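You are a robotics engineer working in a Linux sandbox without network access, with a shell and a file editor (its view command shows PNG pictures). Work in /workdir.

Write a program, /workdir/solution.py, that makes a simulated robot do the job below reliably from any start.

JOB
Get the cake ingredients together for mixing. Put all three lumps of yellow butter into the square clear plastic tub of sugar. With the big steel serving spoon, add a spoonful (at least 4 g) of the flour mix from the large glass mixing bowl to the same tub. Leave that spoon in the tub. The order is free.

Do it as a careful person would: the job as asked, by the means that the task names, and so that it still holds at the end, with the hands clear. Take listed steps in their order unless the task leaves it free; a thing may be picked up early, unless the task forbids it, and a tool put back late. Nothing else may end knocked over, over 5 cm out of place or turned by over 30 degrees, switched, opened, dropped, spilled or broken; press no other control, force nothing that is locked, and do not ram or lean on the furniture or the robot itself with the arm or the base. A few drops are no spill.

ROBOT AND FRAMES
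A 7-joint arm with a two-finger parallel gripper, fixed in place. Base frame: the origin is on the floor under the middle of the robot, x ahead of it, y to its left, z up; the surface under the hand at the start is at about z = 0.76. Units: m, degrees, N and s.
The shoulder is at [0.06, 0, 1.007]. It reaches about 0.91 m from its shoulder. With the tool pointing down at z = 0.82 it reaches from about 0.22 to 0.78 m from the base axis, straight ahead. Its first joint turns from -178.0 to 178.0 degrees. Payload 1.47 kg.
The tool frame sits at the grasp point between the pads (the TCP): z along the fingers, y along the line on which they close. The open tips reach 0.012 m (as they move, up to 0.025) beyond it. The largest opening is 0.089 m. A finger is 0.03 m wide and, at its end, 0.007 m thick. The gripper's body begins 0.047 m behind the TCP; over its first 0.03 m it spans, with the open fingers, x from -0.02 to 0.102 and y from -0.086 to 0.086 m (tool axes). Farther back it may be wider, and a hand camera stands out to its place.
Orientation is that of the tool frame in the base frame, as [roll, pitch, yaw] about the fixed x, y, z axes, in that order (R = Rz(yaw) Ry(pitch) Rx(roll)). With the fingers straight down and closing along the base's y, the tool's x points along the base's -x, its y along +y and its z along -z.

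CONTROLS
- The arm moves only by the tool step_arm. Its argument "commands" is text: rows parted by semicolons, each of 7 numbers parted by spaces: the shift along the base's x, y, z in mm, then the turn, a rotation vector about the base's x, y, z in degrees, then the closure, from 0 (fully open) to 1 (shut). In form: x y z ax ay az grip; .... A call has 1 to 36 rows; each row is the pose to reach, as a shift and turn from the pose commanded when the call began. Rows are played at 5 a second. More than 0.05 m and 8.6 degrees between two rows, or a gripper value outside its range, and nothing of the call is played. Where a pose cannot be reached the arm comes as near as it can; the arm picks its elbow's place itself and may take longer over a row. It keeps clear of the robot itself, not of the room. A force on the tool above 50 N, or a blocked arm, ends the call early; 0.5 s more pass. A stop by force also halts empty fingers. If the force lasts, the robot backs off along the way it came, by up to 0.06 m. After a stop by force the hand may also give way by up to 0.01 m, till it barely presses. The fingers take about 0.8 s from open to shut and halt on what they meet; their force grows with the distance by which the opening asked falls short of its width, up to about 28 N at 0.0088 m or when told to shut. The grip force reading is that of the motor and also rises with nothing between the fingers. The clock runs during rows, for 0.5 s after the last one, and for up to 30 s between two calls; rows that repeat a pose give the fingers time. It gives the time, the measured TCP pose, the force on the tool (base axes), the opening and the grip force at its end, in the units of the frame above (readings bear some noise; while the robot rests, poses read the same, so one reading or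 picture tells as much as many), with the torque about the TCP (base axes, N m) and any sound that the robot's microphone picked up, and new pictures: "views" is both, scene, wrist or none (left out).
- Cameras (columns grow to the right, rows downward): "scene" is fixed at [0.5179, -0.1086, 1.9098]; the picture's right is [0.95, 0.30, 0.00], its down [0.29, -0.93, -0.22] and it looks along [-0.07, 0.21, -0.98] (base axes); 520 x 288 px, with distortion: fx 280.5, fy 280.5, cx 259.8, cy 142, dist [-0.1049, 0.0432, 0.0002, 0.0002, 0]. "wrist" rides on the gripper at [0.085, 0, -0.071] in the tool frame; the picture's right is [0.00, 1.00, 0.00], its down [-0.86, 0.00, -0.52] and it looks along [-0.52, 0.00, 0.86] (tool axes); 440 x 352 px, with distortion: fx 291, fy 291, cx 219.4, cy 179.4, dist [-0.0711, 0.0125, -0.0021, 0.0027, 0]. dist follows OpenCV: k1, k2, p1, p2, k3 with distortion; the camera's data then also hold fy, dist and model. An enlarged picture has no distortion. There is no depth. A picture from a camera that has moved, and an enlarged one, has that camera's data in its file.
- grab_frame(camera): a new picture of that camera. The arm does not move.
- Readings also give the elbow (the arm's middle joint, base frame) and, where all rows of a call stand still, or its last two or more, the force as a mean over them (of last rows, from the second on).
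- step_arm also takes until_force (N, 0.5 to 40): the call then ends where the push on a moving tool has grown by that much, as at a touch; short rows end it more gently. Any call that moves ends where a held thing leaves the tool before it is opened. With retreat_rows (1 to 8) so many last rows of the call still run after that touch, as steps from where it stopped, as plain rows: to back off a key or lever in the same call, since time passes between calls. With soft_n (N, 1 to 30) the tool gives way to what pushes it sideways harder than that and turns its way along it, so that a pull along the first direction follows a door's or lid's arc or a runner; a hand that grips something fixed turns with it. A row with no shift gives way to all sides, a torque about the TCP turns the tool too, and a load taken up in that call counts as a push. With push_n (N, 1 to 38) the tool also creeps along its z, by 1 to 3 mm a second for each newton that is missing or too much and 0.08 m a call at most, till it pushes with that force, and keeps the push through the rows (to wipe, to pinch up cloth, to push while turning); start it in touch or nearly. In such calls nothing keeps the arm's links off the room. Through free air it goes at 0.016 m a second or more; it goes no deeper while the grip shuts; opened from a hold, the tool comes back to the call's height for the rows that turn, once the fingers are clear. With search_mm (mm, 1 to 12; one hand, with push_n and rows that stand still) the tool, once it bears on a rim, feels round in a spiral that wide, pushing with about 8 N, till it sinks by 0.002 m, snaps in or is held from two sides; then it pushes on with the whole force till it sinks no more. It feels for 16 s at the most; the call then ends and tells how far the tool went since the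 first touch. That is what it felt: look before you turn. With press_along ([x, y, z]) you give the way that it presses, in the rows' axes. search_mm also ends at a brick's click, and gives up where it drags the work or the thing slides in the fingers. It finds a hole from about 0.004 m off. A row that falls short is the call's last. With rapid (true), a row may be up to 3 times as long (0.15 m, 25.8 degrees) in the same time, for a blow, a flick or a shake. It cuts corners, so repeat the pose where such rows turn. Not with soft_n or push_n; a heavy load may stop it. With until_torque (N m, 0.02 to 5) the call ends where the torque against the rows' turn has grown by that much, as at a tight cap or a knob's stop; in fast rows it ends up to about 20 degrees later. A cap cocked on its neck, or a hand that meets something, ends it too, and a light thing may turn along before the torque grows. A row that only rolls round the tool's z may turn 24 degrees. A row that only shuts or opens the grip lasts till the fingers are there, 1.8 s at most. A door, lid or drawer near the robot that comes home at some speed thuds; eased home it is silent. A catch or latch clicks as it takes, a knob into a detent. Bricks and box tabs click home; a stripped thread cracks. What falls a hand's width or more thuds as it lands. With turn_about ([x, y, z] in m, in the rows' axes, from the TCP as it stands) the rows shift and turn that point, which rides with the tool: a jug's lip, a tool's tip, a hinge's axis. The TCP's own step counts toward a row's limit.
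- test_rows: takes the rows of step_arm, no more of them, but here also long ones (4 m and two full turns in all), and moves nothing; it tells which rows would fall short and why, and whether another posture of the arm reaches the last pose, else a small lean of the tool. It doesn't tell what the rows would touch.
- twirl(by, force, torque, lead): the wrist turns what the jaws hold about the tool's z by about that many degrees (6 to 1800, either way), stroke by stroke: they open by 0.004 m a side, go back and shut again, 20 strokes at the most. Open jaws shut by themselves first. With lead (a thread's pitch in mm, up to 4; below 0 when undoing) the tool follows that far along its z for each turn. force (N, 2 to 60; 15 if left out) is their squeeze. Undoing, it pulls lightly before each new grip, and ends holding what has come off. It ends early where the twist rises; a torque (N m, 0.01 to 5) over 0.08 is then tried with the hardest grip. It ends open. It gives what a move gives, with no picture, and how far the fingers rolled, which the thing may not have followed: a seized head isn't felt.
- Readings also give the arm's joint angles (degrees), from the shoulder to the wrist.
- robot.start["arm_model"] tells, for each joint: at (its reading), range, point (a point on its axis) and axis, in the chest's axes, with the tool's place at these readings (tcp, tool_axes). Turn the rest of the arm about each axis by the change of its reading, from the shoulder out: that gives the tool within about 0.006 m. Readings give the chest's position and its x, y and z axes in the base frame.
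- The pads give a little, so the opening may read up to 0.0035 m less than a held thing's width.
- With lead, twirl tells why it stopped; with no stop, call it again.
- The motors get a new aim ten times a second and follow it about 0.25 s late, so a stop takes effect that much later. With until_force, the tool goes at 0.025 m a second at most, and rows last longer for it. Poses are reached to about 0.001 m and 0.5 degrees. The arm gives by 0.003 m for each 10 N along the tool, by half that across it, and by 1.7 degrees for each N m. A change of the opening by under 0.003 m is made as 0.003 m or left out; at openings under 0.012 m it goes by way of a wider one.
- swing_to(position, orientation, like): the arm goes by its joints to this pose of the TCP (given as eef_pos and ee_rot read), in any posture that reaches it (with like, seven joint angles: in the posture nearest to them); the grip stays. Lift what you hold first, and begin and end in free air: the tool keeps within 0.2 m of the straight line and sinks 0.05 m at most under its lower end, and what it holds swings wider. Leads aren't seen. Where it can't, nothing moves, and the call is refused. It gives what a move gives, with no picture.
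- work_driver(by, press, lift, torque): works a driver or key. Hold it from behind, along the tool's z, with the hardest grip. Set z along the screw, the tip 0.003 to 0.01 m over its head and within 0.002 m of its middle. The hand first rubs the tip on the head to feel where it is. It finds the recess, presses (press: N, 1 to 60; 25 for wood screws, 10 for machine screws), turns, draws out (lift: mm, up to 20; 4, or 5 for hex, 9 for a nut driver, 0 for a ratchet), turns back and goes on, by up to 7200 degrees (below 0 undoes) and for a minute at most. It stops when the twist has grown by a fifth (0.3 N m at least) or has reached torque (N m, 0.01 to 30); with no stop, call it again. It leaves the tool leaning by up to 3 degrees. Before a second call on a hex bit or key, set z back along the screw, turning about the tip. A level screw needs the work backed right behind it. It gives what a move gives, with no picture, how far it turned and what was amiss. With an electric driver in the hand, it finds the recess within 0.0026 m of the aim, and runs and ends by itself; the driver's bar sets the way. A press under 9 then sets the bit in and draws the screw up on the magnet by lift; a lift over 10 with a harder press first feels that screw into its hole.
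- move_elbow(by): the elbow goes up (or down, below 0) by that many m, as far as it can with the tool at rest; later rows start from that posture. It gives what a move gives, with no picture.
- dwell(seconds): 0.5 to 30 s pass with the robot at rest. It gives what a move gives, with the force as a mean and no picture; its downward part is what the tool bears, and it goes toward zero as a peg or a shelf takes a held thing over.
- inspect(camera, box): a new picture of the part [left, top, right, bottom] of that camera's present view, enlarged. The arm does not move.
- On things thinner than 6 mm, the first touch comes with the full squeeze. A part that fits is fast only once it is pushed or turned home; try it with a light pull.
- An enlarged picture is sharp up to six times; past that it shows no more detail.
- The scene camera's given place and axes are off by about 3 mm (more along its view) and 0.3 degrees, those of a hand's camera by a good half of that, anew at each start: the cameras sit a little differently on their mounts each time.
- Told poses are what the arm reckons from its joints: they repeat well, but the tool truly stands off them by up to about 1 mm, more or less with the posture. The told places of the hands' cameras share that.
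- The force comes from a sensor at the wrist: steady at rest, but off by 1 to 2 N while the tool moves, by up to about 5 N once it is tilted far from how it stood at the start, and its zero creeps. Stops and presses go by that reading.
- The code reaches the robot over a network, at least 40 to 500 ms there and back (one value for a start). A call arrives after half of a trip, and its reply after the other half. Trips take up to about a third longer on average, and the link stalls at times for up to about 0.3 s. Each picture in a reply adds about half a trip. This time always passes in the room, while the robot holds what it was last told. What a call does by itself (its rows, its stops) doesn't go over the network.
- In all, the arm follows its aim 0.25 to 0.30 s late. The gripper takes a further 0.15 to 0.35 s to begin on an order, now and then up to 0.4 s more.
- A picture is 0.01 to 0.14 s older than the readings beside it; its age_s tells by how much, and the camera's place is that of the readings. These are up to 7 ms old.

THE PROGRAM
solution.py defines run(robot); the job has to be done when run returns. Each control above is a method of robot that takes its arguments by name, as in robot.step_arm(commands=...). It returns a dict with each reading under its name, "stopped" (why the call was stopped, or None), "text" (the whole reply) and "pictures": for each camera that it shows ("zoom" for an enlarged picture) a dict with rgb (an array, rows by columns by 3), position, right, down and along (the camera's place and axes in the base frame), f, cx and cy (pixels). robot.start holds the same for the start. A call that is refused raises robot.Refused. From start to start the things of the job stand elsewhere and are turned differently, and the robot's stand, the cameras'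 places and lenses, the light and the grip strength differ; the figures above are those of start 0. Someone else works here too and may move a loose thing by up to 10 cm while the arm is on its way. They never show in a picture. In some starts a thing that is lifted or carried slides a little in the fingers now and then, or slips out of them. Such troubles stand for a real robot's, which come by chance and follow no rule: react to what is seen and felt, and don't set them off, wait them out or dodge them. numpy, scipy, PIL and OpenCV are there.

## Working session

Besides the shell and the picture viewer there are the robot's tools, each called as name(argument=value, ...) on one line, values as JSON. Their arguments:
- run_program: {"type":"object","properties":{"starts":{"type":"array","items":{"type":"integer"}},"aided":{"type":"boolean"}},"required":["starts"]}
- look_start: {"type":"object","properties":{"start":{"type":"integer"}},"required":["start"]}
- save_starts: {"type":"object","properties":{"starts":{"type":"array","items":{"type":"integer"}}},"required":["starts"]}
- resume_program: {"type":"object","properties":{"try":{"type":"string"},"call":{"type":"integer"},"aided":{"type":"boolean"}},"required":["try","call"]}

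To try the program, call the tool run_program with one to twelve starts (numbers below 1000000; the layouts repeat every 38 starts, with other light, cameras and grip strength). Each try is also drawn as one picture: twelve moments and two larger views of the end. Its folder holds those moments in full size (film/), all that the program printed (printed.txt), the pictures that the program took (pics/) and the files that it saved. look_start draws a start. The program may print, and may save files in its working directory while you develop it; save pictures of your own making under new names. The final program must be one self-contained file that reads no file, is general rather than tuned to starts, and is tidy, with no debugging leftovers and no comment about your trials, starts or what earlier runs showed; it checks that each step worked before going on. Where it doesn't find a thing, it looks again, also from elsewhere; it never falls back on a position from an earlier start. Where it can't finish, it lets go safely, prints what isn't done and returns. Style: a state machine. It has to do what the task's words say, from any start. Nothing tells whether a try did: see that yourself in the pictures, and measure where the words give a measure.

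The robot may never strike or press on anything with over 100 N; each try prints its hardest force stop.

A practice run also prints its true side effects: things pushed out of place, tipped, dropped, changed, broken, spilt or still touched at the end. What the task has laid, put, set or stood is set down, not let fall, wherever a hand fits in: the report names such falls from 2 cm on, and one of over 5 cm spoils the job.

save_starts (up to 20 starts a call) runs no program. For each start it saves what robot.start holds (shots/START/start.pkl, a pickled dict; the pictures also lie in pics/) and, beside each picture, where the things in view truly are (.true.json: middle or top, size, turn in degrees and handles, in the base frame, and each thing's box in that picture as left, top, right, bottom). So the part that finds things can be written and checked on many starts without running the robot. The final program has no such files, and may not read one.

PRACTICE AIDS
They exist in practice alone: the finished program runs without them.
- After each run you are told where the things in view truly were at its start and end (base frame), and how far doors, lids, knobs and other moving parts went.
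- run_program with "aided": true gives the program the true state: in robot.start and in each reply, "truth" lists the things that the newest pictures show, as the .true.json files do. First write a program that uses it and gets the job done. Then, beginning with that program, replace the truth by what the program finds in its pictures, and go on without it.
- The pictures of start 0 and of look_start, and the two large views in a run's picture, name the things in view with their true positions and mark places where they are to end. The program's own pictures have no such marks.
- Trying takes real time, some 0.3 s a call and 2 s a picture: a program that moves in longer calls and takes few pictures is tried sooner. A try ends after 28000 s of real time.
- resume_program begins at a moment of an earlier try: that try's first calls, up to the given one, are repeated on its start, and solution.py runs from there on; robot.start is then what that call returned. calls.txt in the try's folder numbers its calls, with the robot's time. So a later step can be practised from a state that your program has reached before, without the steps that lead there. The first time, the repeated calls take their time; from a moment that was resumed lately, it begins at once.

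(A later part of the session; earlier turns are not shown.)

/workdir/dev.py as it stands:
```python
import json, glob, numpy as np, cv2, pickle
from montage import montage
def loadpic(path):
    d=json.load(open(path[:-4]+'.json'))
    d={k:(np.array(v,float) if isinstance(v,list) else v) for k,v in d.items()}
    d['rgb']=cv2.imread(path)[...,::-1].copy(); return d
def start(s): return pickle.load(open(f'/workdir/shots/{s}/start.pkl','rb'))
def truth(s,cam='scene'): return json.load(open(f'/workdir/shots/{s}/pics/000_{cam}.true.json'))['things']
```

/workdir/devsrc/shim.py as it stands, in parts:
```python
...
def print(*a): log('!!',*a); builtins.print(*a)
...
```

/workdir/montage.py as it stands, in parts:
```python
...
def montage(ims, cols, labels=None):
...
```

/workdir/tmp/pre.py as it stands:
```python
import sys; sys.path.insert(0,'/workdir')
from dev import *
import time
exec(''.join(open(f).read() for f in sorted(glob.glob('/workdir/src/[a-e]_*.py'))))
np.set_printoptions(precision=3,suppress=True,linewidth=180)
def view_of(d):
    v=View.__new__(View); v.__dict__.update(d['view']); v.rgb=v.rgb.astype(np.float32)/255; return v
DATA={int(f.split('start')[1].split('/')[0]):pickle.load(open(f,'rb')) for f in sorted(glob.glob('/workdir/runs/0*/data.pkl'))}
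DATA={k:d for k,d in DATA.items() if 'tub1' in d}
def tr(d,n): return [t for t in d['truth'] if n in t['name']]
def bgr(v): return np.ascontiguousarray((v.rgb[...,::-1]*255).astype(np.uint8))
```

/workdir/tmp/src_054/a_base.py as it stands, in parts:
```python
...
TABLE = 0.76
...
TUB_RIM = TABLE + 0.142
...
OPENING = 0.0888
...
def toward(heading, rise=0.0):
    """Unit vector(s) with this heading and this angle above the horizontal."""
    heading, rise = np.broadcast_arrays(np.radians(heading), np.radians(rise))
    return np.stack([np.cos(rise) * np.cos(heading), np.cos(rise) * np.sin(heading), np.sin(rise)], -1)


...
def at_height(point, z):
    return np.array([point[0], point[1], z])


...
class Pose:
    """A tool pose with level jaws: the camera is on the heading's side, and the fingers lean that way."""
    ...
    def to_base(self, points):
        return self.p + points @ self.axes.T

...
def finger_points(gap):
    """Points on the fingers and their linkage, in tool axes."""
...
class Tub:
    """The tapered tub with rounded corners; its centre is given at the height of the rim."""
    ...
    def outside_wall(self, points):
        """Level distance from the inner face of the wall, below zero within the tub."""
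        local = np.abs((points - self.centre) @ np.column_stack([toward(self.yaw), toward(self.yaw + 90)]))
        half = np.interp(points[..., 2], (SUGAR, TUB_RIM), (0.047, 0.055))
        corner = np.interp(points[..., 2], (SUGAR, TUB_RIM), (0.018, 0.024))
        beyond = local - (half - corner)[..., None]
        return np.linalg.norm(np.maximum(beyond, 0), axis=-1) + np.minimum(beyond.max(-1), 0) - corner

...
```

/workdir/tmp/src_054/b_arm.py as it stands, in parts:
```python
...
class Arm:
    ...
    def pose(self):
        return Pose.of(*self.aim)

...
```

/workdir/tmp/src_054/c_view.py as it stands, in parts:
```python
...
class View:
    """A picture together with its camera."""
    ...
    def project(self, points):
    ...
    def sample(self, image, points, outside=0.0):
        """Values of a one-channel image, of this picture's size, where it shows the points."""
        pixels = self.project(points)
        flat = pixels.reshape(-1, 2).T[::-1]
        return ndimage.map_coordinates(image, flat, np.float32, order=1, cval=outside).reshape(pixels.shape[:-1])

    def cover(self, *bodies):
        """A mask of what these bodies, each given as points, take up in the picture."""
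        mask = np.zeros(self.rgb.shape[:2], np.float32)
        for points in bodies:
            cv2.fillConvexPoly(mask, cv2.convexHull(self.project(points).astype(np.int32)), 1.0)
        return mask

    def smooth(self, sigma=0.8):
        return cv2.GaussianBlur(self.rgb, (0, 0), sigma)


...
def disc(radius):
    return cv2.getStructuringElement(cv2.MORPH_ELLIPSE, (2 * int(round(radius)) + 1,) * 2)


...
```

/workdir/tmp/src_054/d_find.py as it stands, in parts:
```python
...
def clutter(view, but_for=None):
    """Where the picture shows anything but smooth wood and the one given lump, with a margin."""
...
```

View /workdir/tmp/m.png

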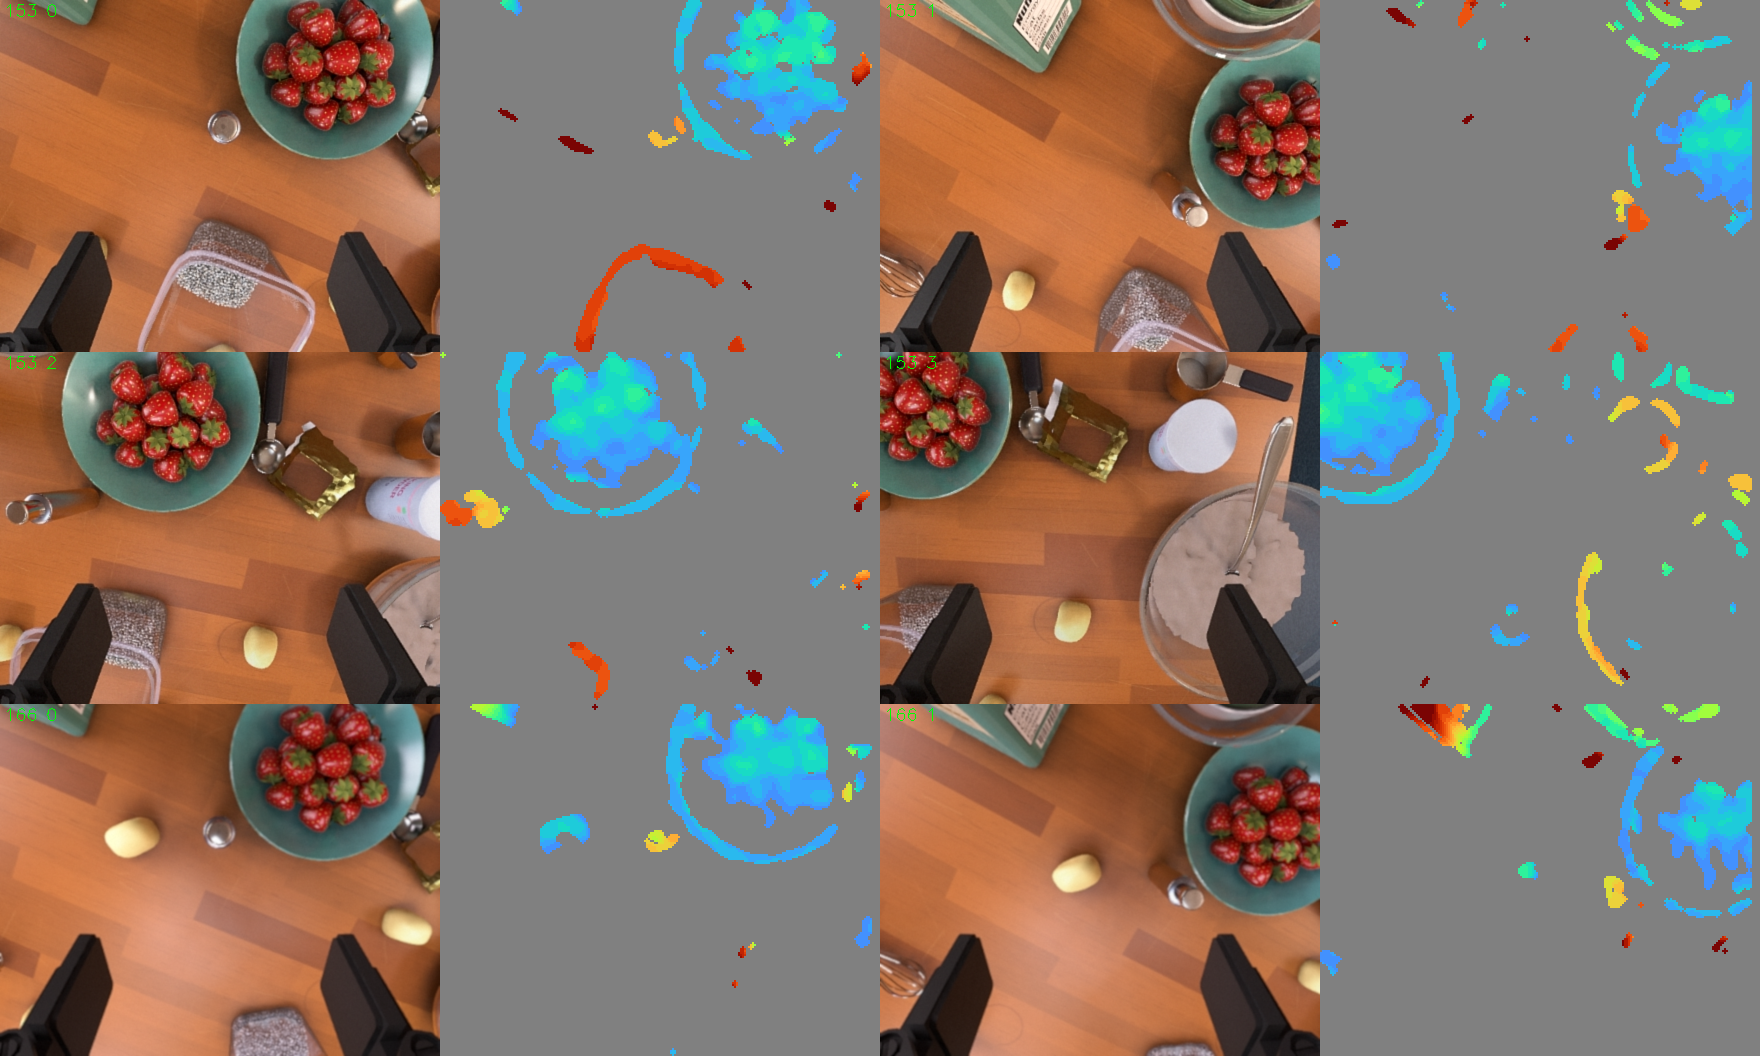

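```bash
cd /workdir; cat > tmp/st3.py <<'E'
exec(open('/workdir/tmp/pre.py').read())
ST={int(f.split('start')[1].split('/')[0]):pickle.load(open(f,'rb')) for f in sorted(glob.glob('/workdir/runs/055*/stereo.pkl'))}
def sweep(view, own, others, gain, floor, need):
    pixels = np.dstack(np.meshgrid(*(np.arange(0, size, 2) for size in view.size)))
    rays = view.rays(pixels).reshape(*pixels.shape[:2], 3)
    rays /= np.maximum(-rays[..., 2:], 0.1)
    heights, costs = np.arange(0, 0.2, 0.005), []
    for height in heights:
        places = view.eye + rays * (view.eye[2] - TABLE - height)
        seen = [cv2.remap(shade, other.project(places).astype(np.float32), None, cv2.INTER_LINEAR,
                          borderValue=(np.nan,) * 3) for other, shade in others]
        unlike = np.minimum(np.abs(seen - own[::2, ::2]).mean(-1), 0.3)
        total, weight = (cv2.GaussianBlur(np.float32(part).mean(0), (0, 0), 2.0) for part in (np.nan_to_num(unlike), np.isfinite(unlike)))
        costs.append(np.where(weight > need, total / (weight + 1e-6), np.nan))
    costs = np.array(costs)
    best = heights[np.nan_to_num(costs, nan=1.0).argmin(0)]
    lower = np.where(heights[:, None, None] < 0.6*best, costs, 1.0).min(0)
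    sure = (best > 0.03) & (best<0.19) & (lower > gain * np.fmin.reduce(costs) + floor)
    sure = ndimage.binary_opening(sure)
    return (view.eye + rays * (view.eye[2] - TABLE - best[..., None]))[sure]
def find_relief(views, pose, gain=1.3, floor=0.008, need=0.8):
    fingers = finger_points(OPENING)
    hidden = views[-1].cover(*(pose.to_base(fingers[side * fingers[:, 1] > 0]) for side in (-1, 1)))
    hidden = cv2.dilate(hidden, disc(6))[..., None] > 0
    pairs = [(one,np.where(hidden, np.nan, np.log(one.smooth(1.0) + 0.15))) for one in views]
    out=[sweep(*pairs[k],pairs[:k]+pairs[k+1:],gain,floor,need) for k in range(3)]
    masks=[clutter(v) for v in views]
    return [p[np.min([v.sample(m,p,1.0) for v,m in zip(views,masks)],0)>0.5] for p in out]
if __name__=='__main__':
    kw=eval(sys.argv[1]); ims=[];lab=[]
    for s,its in ST.items():
      T=truth(s%38); tt=[t for t in T if 'plastic tub' in t['name']][0]; tub=Tub(at_height(tt['centre'],TUB_RIM),tt['yaw'])
      for k,it in enumerate(its):
        views=[View(p) for p in it['views']]; t=time.time()
        P=find_relief(views,Pose(*it['poses'][-1]),**kw); t=time.time()-t
        pts=np.vstack(P); who=np.concatenate([[i]*len(p) for i,p in enumerate(P)]).astype(int)
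        R=np.column_stack([toward(it['yaw']),toward(it['yaw']+90)]); loc=(pts-it['mill'])@R; h=pts[:,2]-TABLE
        dm=np.linalg.norm(loc,axis=1); mill=dm<0.024
        known=mill|(tub.outside_wall(pts)<0.025)|(np.linalg.norm(loc-[-0.064,-0.417],axis=1)<0.125)|((np.abs(loc[:,1]+0.402)<0.03)&(loc[:,0]>0)&(loc[:,0]<0.11))|(np.linalg.norm(loc-[0.076,-0.348],axis=1)<0.045)|((loc[:,1]>0.17)&(loc[:,0]>0.02))
        known|=(np.linalg.norm(loc-[0.095,-0.1],axis=1)<0.115)&(h<0.09)
        near=np.linalg.norm((pts-it['target'])[:,:2],axis=1)<0.15
        false=~known&(h>0.072)&near
        print(s,k,np.bincount(who[mill&(h>0.09)],minlength=3),np.percentile(h[mill],[50,90,100]) if mill.any() else '','false',np.bincount(who[false],minlength=3),np.c_[loc,h][false].mean(0) if false.any() else '')
        it['pts']=pts; it['who']=who
    pickle.dump({s:[(it['pts'],it['who']) for it in its] for s,its in ST.items()},open('tmp/relief.pkl','wb'))
E
python3 tmp/st3.py "{}" 2>&1 | cut -c1-150
```

```text
153 0 [298 153 197] [0.11  0.13  0.165] false [47  5 12] [ 0.013 -0.074  0.105]
153 1 [292 263 183] [0.105 0.13  0.15 ] false [ 3 84  1] [-0.062 -0.008  0.138]
153 2 [385 355 399] [0.105 0.13  0.14 ] false [100   0   0] [ 0.005 -0.14   0.112]
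153 3 [0 0 0]  false [0 0 8] [-0.11  -0.241  0.075]
153 4 [0 0 0]  false [0 0 0] 
166 0 [150 167 221] [0.1   0.115 0.13 ] false [0 0 0] 
166 1 [203 202 202] [0.1   0.13  0.135] false [0 0 0] 
166 2 [146 226 254] [0.1  0.13 0.13] false [72  0  0] [ 0.074 -0.059  0.126]
166 3 [0 0 0]  false [0 0 0] 
166 4 [0 0 0]  false [0 0 0] 
174 0 [144 146 198] [0.11  0.125 0.13 ] false [0 0 0] 
174 1 [111 253 228] [0.105 0.13  0.135] false [2 0 0] [0.109 0.025 0.075]
174 2 [404 353 411] [0.105 0.13  0.13 ] false [0 0 1] [-0.088 -0.168  0.15 ]
174 3 [0 0 0]  false [ 0  8 11] [-0.101 -0.214  0.148]
174 4 [0 0 0]  false [0 0 0] 
183 0 [223 143 165] [0.1   0.125 0.13 ] false [0 0 0] 
183 1 [348 250 268] [0.1   0.125 0.13 ] false [10  0  0] [ 0.005 -0.026  0.098]
183 2 [441 399 422] [0.1  0.13 0.13] false [0 0 0] 
183 3 [0 0 0]  false [9 0 0] [-0.167 -0.259  0.12 ]
183 4 [0 0 0]  false [61 36 34] [-0.145  0.202  0.075]
187 0 [ 47 100  77] [0.105 0.11  0.125] false [0 0 0] 
187 1 [193 214 245] [0.105 0.135 0.14 ] false [0 0 0] 
187 2 [277 249 285] [0.1   0.125 0.135] false [0 1 0] [-0.112 -0.107  0.145]
187 3 [0 0 0] [0.04 0.04 0.04] false [0 0 0] 
187 4 [0 0 0]  false [ 0 25  0] [-0.091  0.114  0.078]
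189 0 [189 126 214] [0.1  0.12 0.13] false [0 0 0] 
189 1 [250 201 219] [0.105 0.125 0.13 ] false [0 0 0] 
189 2 [390 340 379] [0.105 0.13  0.13 ] false [0 0 0] 
189 3 [0 0 0]  false [0 0 0] 
189 4 [0 0 0]  false [0 0 0] 
192 0 [186 133 199] [0.105 0.125 0.13 ] false [0 0 0] 
192 1 [228 177 215] [0.095 0.12  0.145] false [1 0 0] [0.117 0.075 0.075]
192 2 [372 330 392] [0.1   0.125 0.13 ] false [0 0 5] [-0.11  -0.117  0.163]
192 3 [0 0 0]  false [ 0 40  0] [ 0.052 -0.306  0.171]
192 4 [0 0 0]  false [0 0 0] 
194 0 [238 138 162] [0.11  0.125 0.135] false [0 0 0] 
194 1 [231 223 204] [0.105 0.125 0.135] false [3 0 7] [0.107 0.053 0.075]
194 2 [431 365 420] [0.105 0.13  0.135] false [0 0 0] 
194 3 [0 0 0]  false [0 0 0] 
194 4 [0 0 0]  false [0 0 0] 
200 0 [213 200 222] [0.11 0.12 0.13] false [0 0 0] 
200 1 [350 288 276] [0.105 0.13  0.13 ] false [11  0  1] [ 0.01  -0.026  0.101]
200 2 [406 320 372] [0.105 0.13  0.13 ] false [0 0 0] 
200 3 [0 0 0]  false [0 0 0] 
200 4 [0 0 0]  false [0 0 0] 
204 0 [265 204 281] [0.11  0.12  0.135] false [0 0 0] 
204 1 [182 277 248] [0.11  0.135 0.14 ] false [3 0 0] [-0.037  0.088  0.075]
204 2 [399 344 398] [0.105 0.13  0.135] false [0 0 0] 
204 3 [0 0 0]  false [0 0 0] 
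204 4 [0 0 0]  false [ 0 22  0] [-0.067  0.108  0.085]
```

```bash
cd /workdir; cat > tmp/st4.py <<'E'
exec(open('/workdir/tmp/pre.py').read())
from scipy.spatial import KDTree
ST={int(f.split('start')[1].split('/')[0]):pickle.load(open(f,'rb')) for f in sorted(glob.glob('/workdir/runs/055*/stereo.pkl'))}
RL=pickle.load(open('tmp/relief.pkl','rb')); ims=[];lab=[]
for s,its in ST.items():
  T=truth(s%38); tt=[t for t in T if 'plastic tub' in t['name']][0]; tub=Tub(at_height(tt['centre'],TUB_RIM),tt['yaw'])
  im=np.full((350,260,3),128,np.uint8); H=np.zeros((350,260))
  for k,it in enumerate(its):
    pts,who=RL[s][k]
    ok=np.zeros(len(pts),bool)
    for i in range(3):
        if (who==i).any() and (who!=i).any(): ok[who==i]=KDTree(pts[who!=i]).query(pts[who==i])[0]<0.006
    pts=pts[ok]
    R=np.column_stack([toward(it['yaw']),toward(it['yaw']+90)]); loc=(pts-it['mill'])@R; h=pts[:,2]-TABLE
    dm=np.linalg.norm(loc,axis=1); mill=dm<0.024
    known=mill|(tub.outside_wall(pts)<0.025)|(np.linalg.norm(loc-[-0.064,-0.417],axis=1)<0.125)|((np.abs(loc[:,1]+0.402)<0.03)&(loc[:,0]>0)&(loc[:,0]<0.11))|(np.linalg.norm(loc-[0.076,-0.348],axis=1)<0.045)|((loc[:,1]>0.17)&(loc[:,0]>0.02))
    known|=(np.linalg.norm(loc-[0.095,-0.1],axis=1)<0.115)&(h<0.09)
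    near=np.linalg.norm((pts-it['target'])[:,:2],axis=1)<0.15
    false=~known&(h>0.072)&near
    if k<3 or false.any(): print(s,k,(mill&(h>0.09)).sum(),np.percentile(h[mill],[50,90,100]) if mill.any() else '','r',np.percentile(dm[dm<0.03],[90,100]) if mill.any() else '','false',false.sum(),np.c_[loc,h][false].mean(0) if false.any() else '')
    c=((loc+[0.32,0.45])/0.002).astype(int); m=(c>=0).all(1)&(c<[260,350]).all(1); np.maximum.at(H,(c[m,1],c[m,0]),h[m])
  col=cv2.applyColorMap(np.clip(H/0.16*255,0,255).astype(np.uint8),cv2.COLORMAP_TURBO); col[H==0]=128
  ims.append(cv2.resize(col,None,fx=1.4,fy=1.4,interpolation=cv2.INTER_NEAREST)); lab.append(str(s))
cv2.imwrite('tmp/m.png',montage(ims,5,lab))
E
python3 tmp/st4.py
```

```text
153 0 611 [0.11  0.13  0.135] r [0.018 0.03 ] false 38 [ 0.015 -0.08   0.099]
153 1 716 [0.105 0.13  0.135] r [0.018 0.03 ] false 1 [0.119 0.06  0.075]
153 2 1134 [0.105 0.13  0.14 ] r [0.016 0.021] false 0 
166 0 519 [0.1   0.115 0.125] r [0.02 0.03] false 0 
166 1 592 [0.1   0.13  0.135] r [0.019 0.022] false 0 
166 2 616 [0.1  0.13 0.13] r [0.015 0.029] false 0 
174 0 479 [0.11  0.125 0.13 ] r [0.017 0.03 ] false 0 
174 1 577 [0.105 0.13  0.135] r [0.016 0.03 ] false 0 
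174 2 1165 [0.105 0.13  0.13 ] r [0.016 0.025] false 0 
174 3 0  r  false 17 [-0.101 -0.214  0.147]
183 0 528 [0.1   0.125 0.13 ] r [0.018 0.03 ] false 0 
183 1 854 [0.1   0.125 0.13 ] r [0.017 0.023] false 0 
183 2 1253 [0.1  0.13 0.13] r [0.016 0.03 ] false 0 
183 4 0  r  false 130 [-0.145  0.202  0.075]
187 0 131 [0.1   0.105 0.115] r [0.015 0.03 ] false 0 
187 1 625 [0.105 0.135 0.14 ] r [0.016 0.03 ] false 0 
187 2 809 [0.1   0.125 0.135] r [0.016 0.022] false 0 
189 0 513 [0.1  0.12 0.13] r [0.028 0.03 ] false 0 
189 1 666 [0.105 0.125 0.13 ] r [0.02 0.03] false 0 
189 2 1106 [0.105 0.13  0.13 ] r [0.016 0.029] false 0 
192 0 517 [0.105 0.125 0.13 ] r [0.027 0.03 ] false 0 
192 1 610 [0.095 0.12  0.125] r [0.017 0.02 ] false 0 
192 2 1085 [0.105 0.125 0.13 ] r [0.015 0.03 ] false 0 
194 0 523 [0.11  0.125 0.135] r [0.017 0.03 ] false 0 
194 1 648 [0.105 0.125 0.13 ] r [0.022 0.03 ] false 9 [0.119 0.062 0.075]
194 2 1194 [0.105 0.13  0.135] r [0.015 0.019] false 0 
200 0 605 [0.11  0.12  0.125] r [0.017 0.03 ] false 0 
200 1 910 [0.105 0.13  0.13 ] r [0.018 0.027] false 5 [ 0.01  -0.023  0.106]
200 2 1069 [0.105 0.13  0.13 ] r [0.017 0.03 ] false 0 
204 0 733 [0.11  0.12  0.135] r [0.017 0.03 ] false 0 
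204 1 697 [0.11  0.135 0.14 ] r [0.017 0.03 ] false 0 
204 2 1105 [0.105 0.135 0.135] r [0.016 0.03 ] false 0 
```

View /workdir/tmp/m.png

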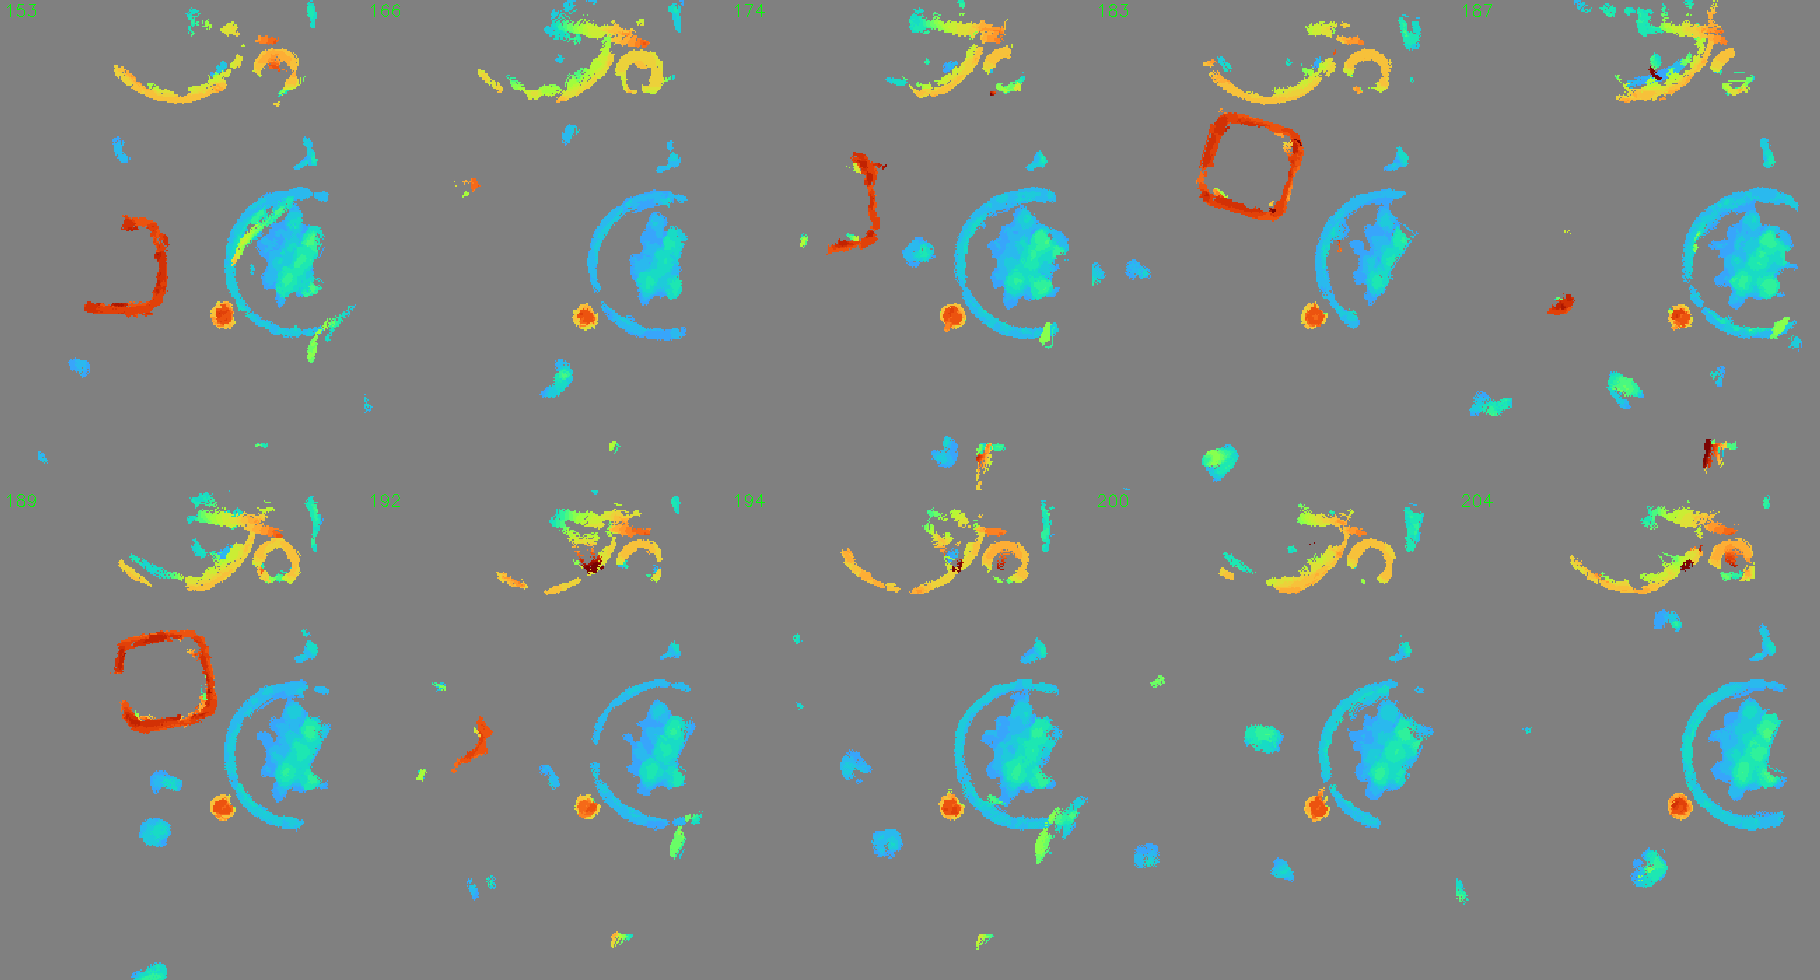

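```bash
cd /workdir && ls && wc -l src/*.py && md5sum solution.py tmp/final_041.py && cat build.sh && cat tmp/st3.py && cat tmp/st4.py
```

```text
__pycache__
build.sh
dev.py
devsrc
exp1.py
exp2.py
exp3.py
exp4.py
exp5.py
exp6.py
lib.py
log.txt
montage.py
pics
runs
shots
solution.py
src
start0
tmp
  323 src/a_base.py
  242 src/b_arm.py
  156 src/c_view.py
  264 src/d_find.py
  207 src/e_plan.py
  407 src/f_job.py
 1599 total
ed4514676f2e2260a6d5e00779d34ff7  solution.py
ed4514676f2e2260a6d5e00779d34ff7  tmp/final_041.py
#!/bin/bash
# build.sh [dev files...]: core pieces, then any dev pieces
cd /workdir
cat src/*.py "$@" | python3 -c "import sys; print(sys.stdin.read().rstrip())" > solution.py
python3 -m py_compile solution.py && wc -l solution.py
exec(open('/workdir/tmp/pre.py').read())
ST={int(f.split('start')[1].split('/')[0]):pickle.load(open(f,'rb')) for f in sorted(glob.glob('/workdir/runs/055*/stereo.pkl'))}
def sweep(view, own, others, gain, floor, need):
    pixels = np.dstack(np.meshgrid(*(np.arange(0, size, 2) for size in view.size)))
    rays = view.rays(pixels).reshape(*pixels.shape[:2], 3)
    rays /= np.maximum(-rays[..., 2:], 0.1)
    heights, costs = np.arange(0, 0.2, 0.005), []
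    for height in heights:
        places = view.eye + rays * (view.eye[2] - TABLE - height)
        seen = [cv2.remap(shade, other.project(places).astype(np.float32), None, cv2.INTER_LINEAR,
                          borderValue=(np.nan,) * 3) for other, shade in others]
        unlike = np.minimum(np.abs(seen - own[::2, ::2]).mean(-1), 0.3)
        total, weight = (cv2.GaussianBlur(np.float32(part).mean(0), (0, 0), 2.0) for part in (np.nan_to_num(unlike), np.isfinite(unlike)))
        costs.append(np.where(weight > need, total / (weight + 1e-6), np.nan))
    costs = np.array(costs)
    best = heights[np.nan_to_num(costs, nan=1.0).argmin(0)]
    lower = np.where(heights[:, None, None] < 0.6*best, costs, 1.0).min(0)
    sure = (best > 0.03) & (best<0.19) & (lower > gain * np.fmin.reduce(costs) + floor)
    sure = ndimage.binary_opening(sure)
    return (view.eye + rays * (view.eye[2] - TABLE - best[..., None]))[sure]
def find_relief(views, pose, gain=1.3, floor=0.008, need=0.8):
    fingers = finger_points(OPENING)
    hidden = views[-1].cover(*(pose.to_base(fingers[side * fingers[:, 1] > 0]) for side in (-1, 1)))
    hidden = cv2.dilate(hidden, disc(6))[..., None] > 0
    pairs = [(one,np.where(hidden, np.nan, np.log(one.smooth(1.0) + 0.15))) for one in views]
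    out=[sweep(*pairs[k],pairs[:k]+pairs[k+1:],gain,floor,need) for k in range(3)]
    masks=[clutter(v) for v in views]
    return [p[np.min([v.sample(m,p,1.0) for v,m in zip(views,masks)],0)>0.5] for p in out]
if __name__=='__main__':
    kw=eval(sys.argv[1]); ims=[];lab=[]
    for s,its in ST.items():
      T=truth(s%38); tt=[t for t in T if 'plastic tub' in t['name']][0]; tub=Tub(at_height(tt['centre'],TUB_RIM),tt['yaw'])
      for k,it in enumerate(its):
        views=[View(p) for p in it['views']]; t=time.time()
        P=find_relief(views,Pose(*it['poses'][-1]),**kw); t=time.time()-t
        pts=np.vstack(P); who=np.concatenate([[i]*len(p) for i,p in enumerate(P)]).astype(int)
        R=np.column_stack([toward(it['yaw']),toward(it['yaw']+90)]); loc=(pts-it['mill'])@R; h=pts[:,2]-TABLE
        dm=np.linalg.norm(loc,axis=1); mill=dm<0.024
        known=mill|(tub.outside_wall(pts)<0.025)|(np.linalg.norm(loc-[-0.064,-0.417],axis=1)<0.125)|((np.abs(loc[:,1]+0.402)<0.03)&(loc[:,0]>0)&(loc[:,0]<0.11))|(np.linalg.norm(loc-[0.076,-0.348],axis=1)<0.045)|((loc[:,1]>0.17)&(loc[:,0]>0.02))
        known|=(np.linalg.norm(loc-[0.095,-0.1],axis=1)<0.115)&(h<0.09)
        near=np.linalg.norm((pts-it['target'])[:,:2],axis=1)<0.15
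        false=~known&(h>0.072)&near
        print(s,k,np.bincount(who[mill&(h>0.09)],minlength=3),np.percentile(h[mill],[50,90,100]) if mill.any() else '','false',np.bincount(who[false],minlength=3),np.c_[loc,h][false].mean(0) if false.any() else '')
        it['pts']=pts; it['who']=who
    pickle.dump({s:[(it['pts'],it['who']) for it in its] for s,its in ST.items()},open('tmp/relief.pkl','wb'))
exec(open('/workdir/tmp/pre.py').read())
from scipy.spatial import KDTree
ST={int(f.split('start')[1].split('/')[0]):pickle.load(open(f,'rb')) for f in sorted(glob.glob('/workdir/runs/055*/stereo.pkl'))}
RL=pickle.load(open('tmp/relief.pkl','rb')); ims=[];lab=[]
for s,its in ST.items():
  T=truth(s%38); tt=[t for t in T if 'plastic tub' in t['name']][0]; tub=Tub(at_height(tt['centre'],TUB_RIM),tt['yaw'])
  im=np.full((350,260,3),128,np.uint8); H=np.zeros((350,260))
  for k,it in enumerate(its):
    pts,who=RL[s][k]
    ok=np.zeros(len(pts),bool)
    for i in range(3):
        if (who==i).any() and (who!=i).any(): ok[who==i]=KDTree(pts[who!=i]).query(pts[who==i])[0]<0.006
    pts=pts[ok]
    R=np.column_stack([toward(it['yaw']),toward(it['yaw']+90)]); loc=(pts-it['mill'])@R; h=pts[:,2]-TABLE
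    dm=np.linalg.norm(loc,axis=1); mill=dm<0.024
    known=mill|(tub.outside_wall(pts)<0.025)|(np.linalg.norm(loc-[-0.064,-0.417],axis=1)<0.125)|((np.abs(loc[:,1]+0.402)<0.03)&(loc[:,0]>0)&(loc[:,0]<0.11))|(np.linalg.norm(loc-[0.076,-0.348],axis=1)<0.045)|((loc[:,1]>0.17)&(loc[:,0]>0.02))
    known|=(np.linalg.norm(loc-[0.095,-0.1],axis=1)<0.115)&(h<0.09)
    near=np.linalg.norm((pts-it['target'])[:,:2],axis=1)<0.15
    false=~known&(h>0.072)&near
    if k<3 or false.any(): print(s,k,(mill&(h>0.09)).sum(),np.percentile(h[mill],[50,90,100]) if mill.any() else '','r',np.percentile(dm[dm<0.03],[90,100]) if mill.any() else '','false',false.sum(),np.c_[loc,h][false].mean(0) if false.any() else '')
    c=((loc+[0.32,0.45])/0.002).astype(int); m=(c>=0).all(1)&(c<[260,350]).all(1); np.maximum.at(H,(c[m,1],c[m,0]),h[m])
  col=cv2.applyColorMap(np.clip(H/0.16*255,0,255).astype(np.uint8),cv2.COLORMAP_TURBO); col[H==0]=128
  ims.append(cv2.resize(col,None,fx=1.4,fy=1.4,interpolation=cv2.INTER_NEAREST)); lab.append(str(s))
cv2.imwrite('tmp/m.png',montage(ims,5,lab))
```

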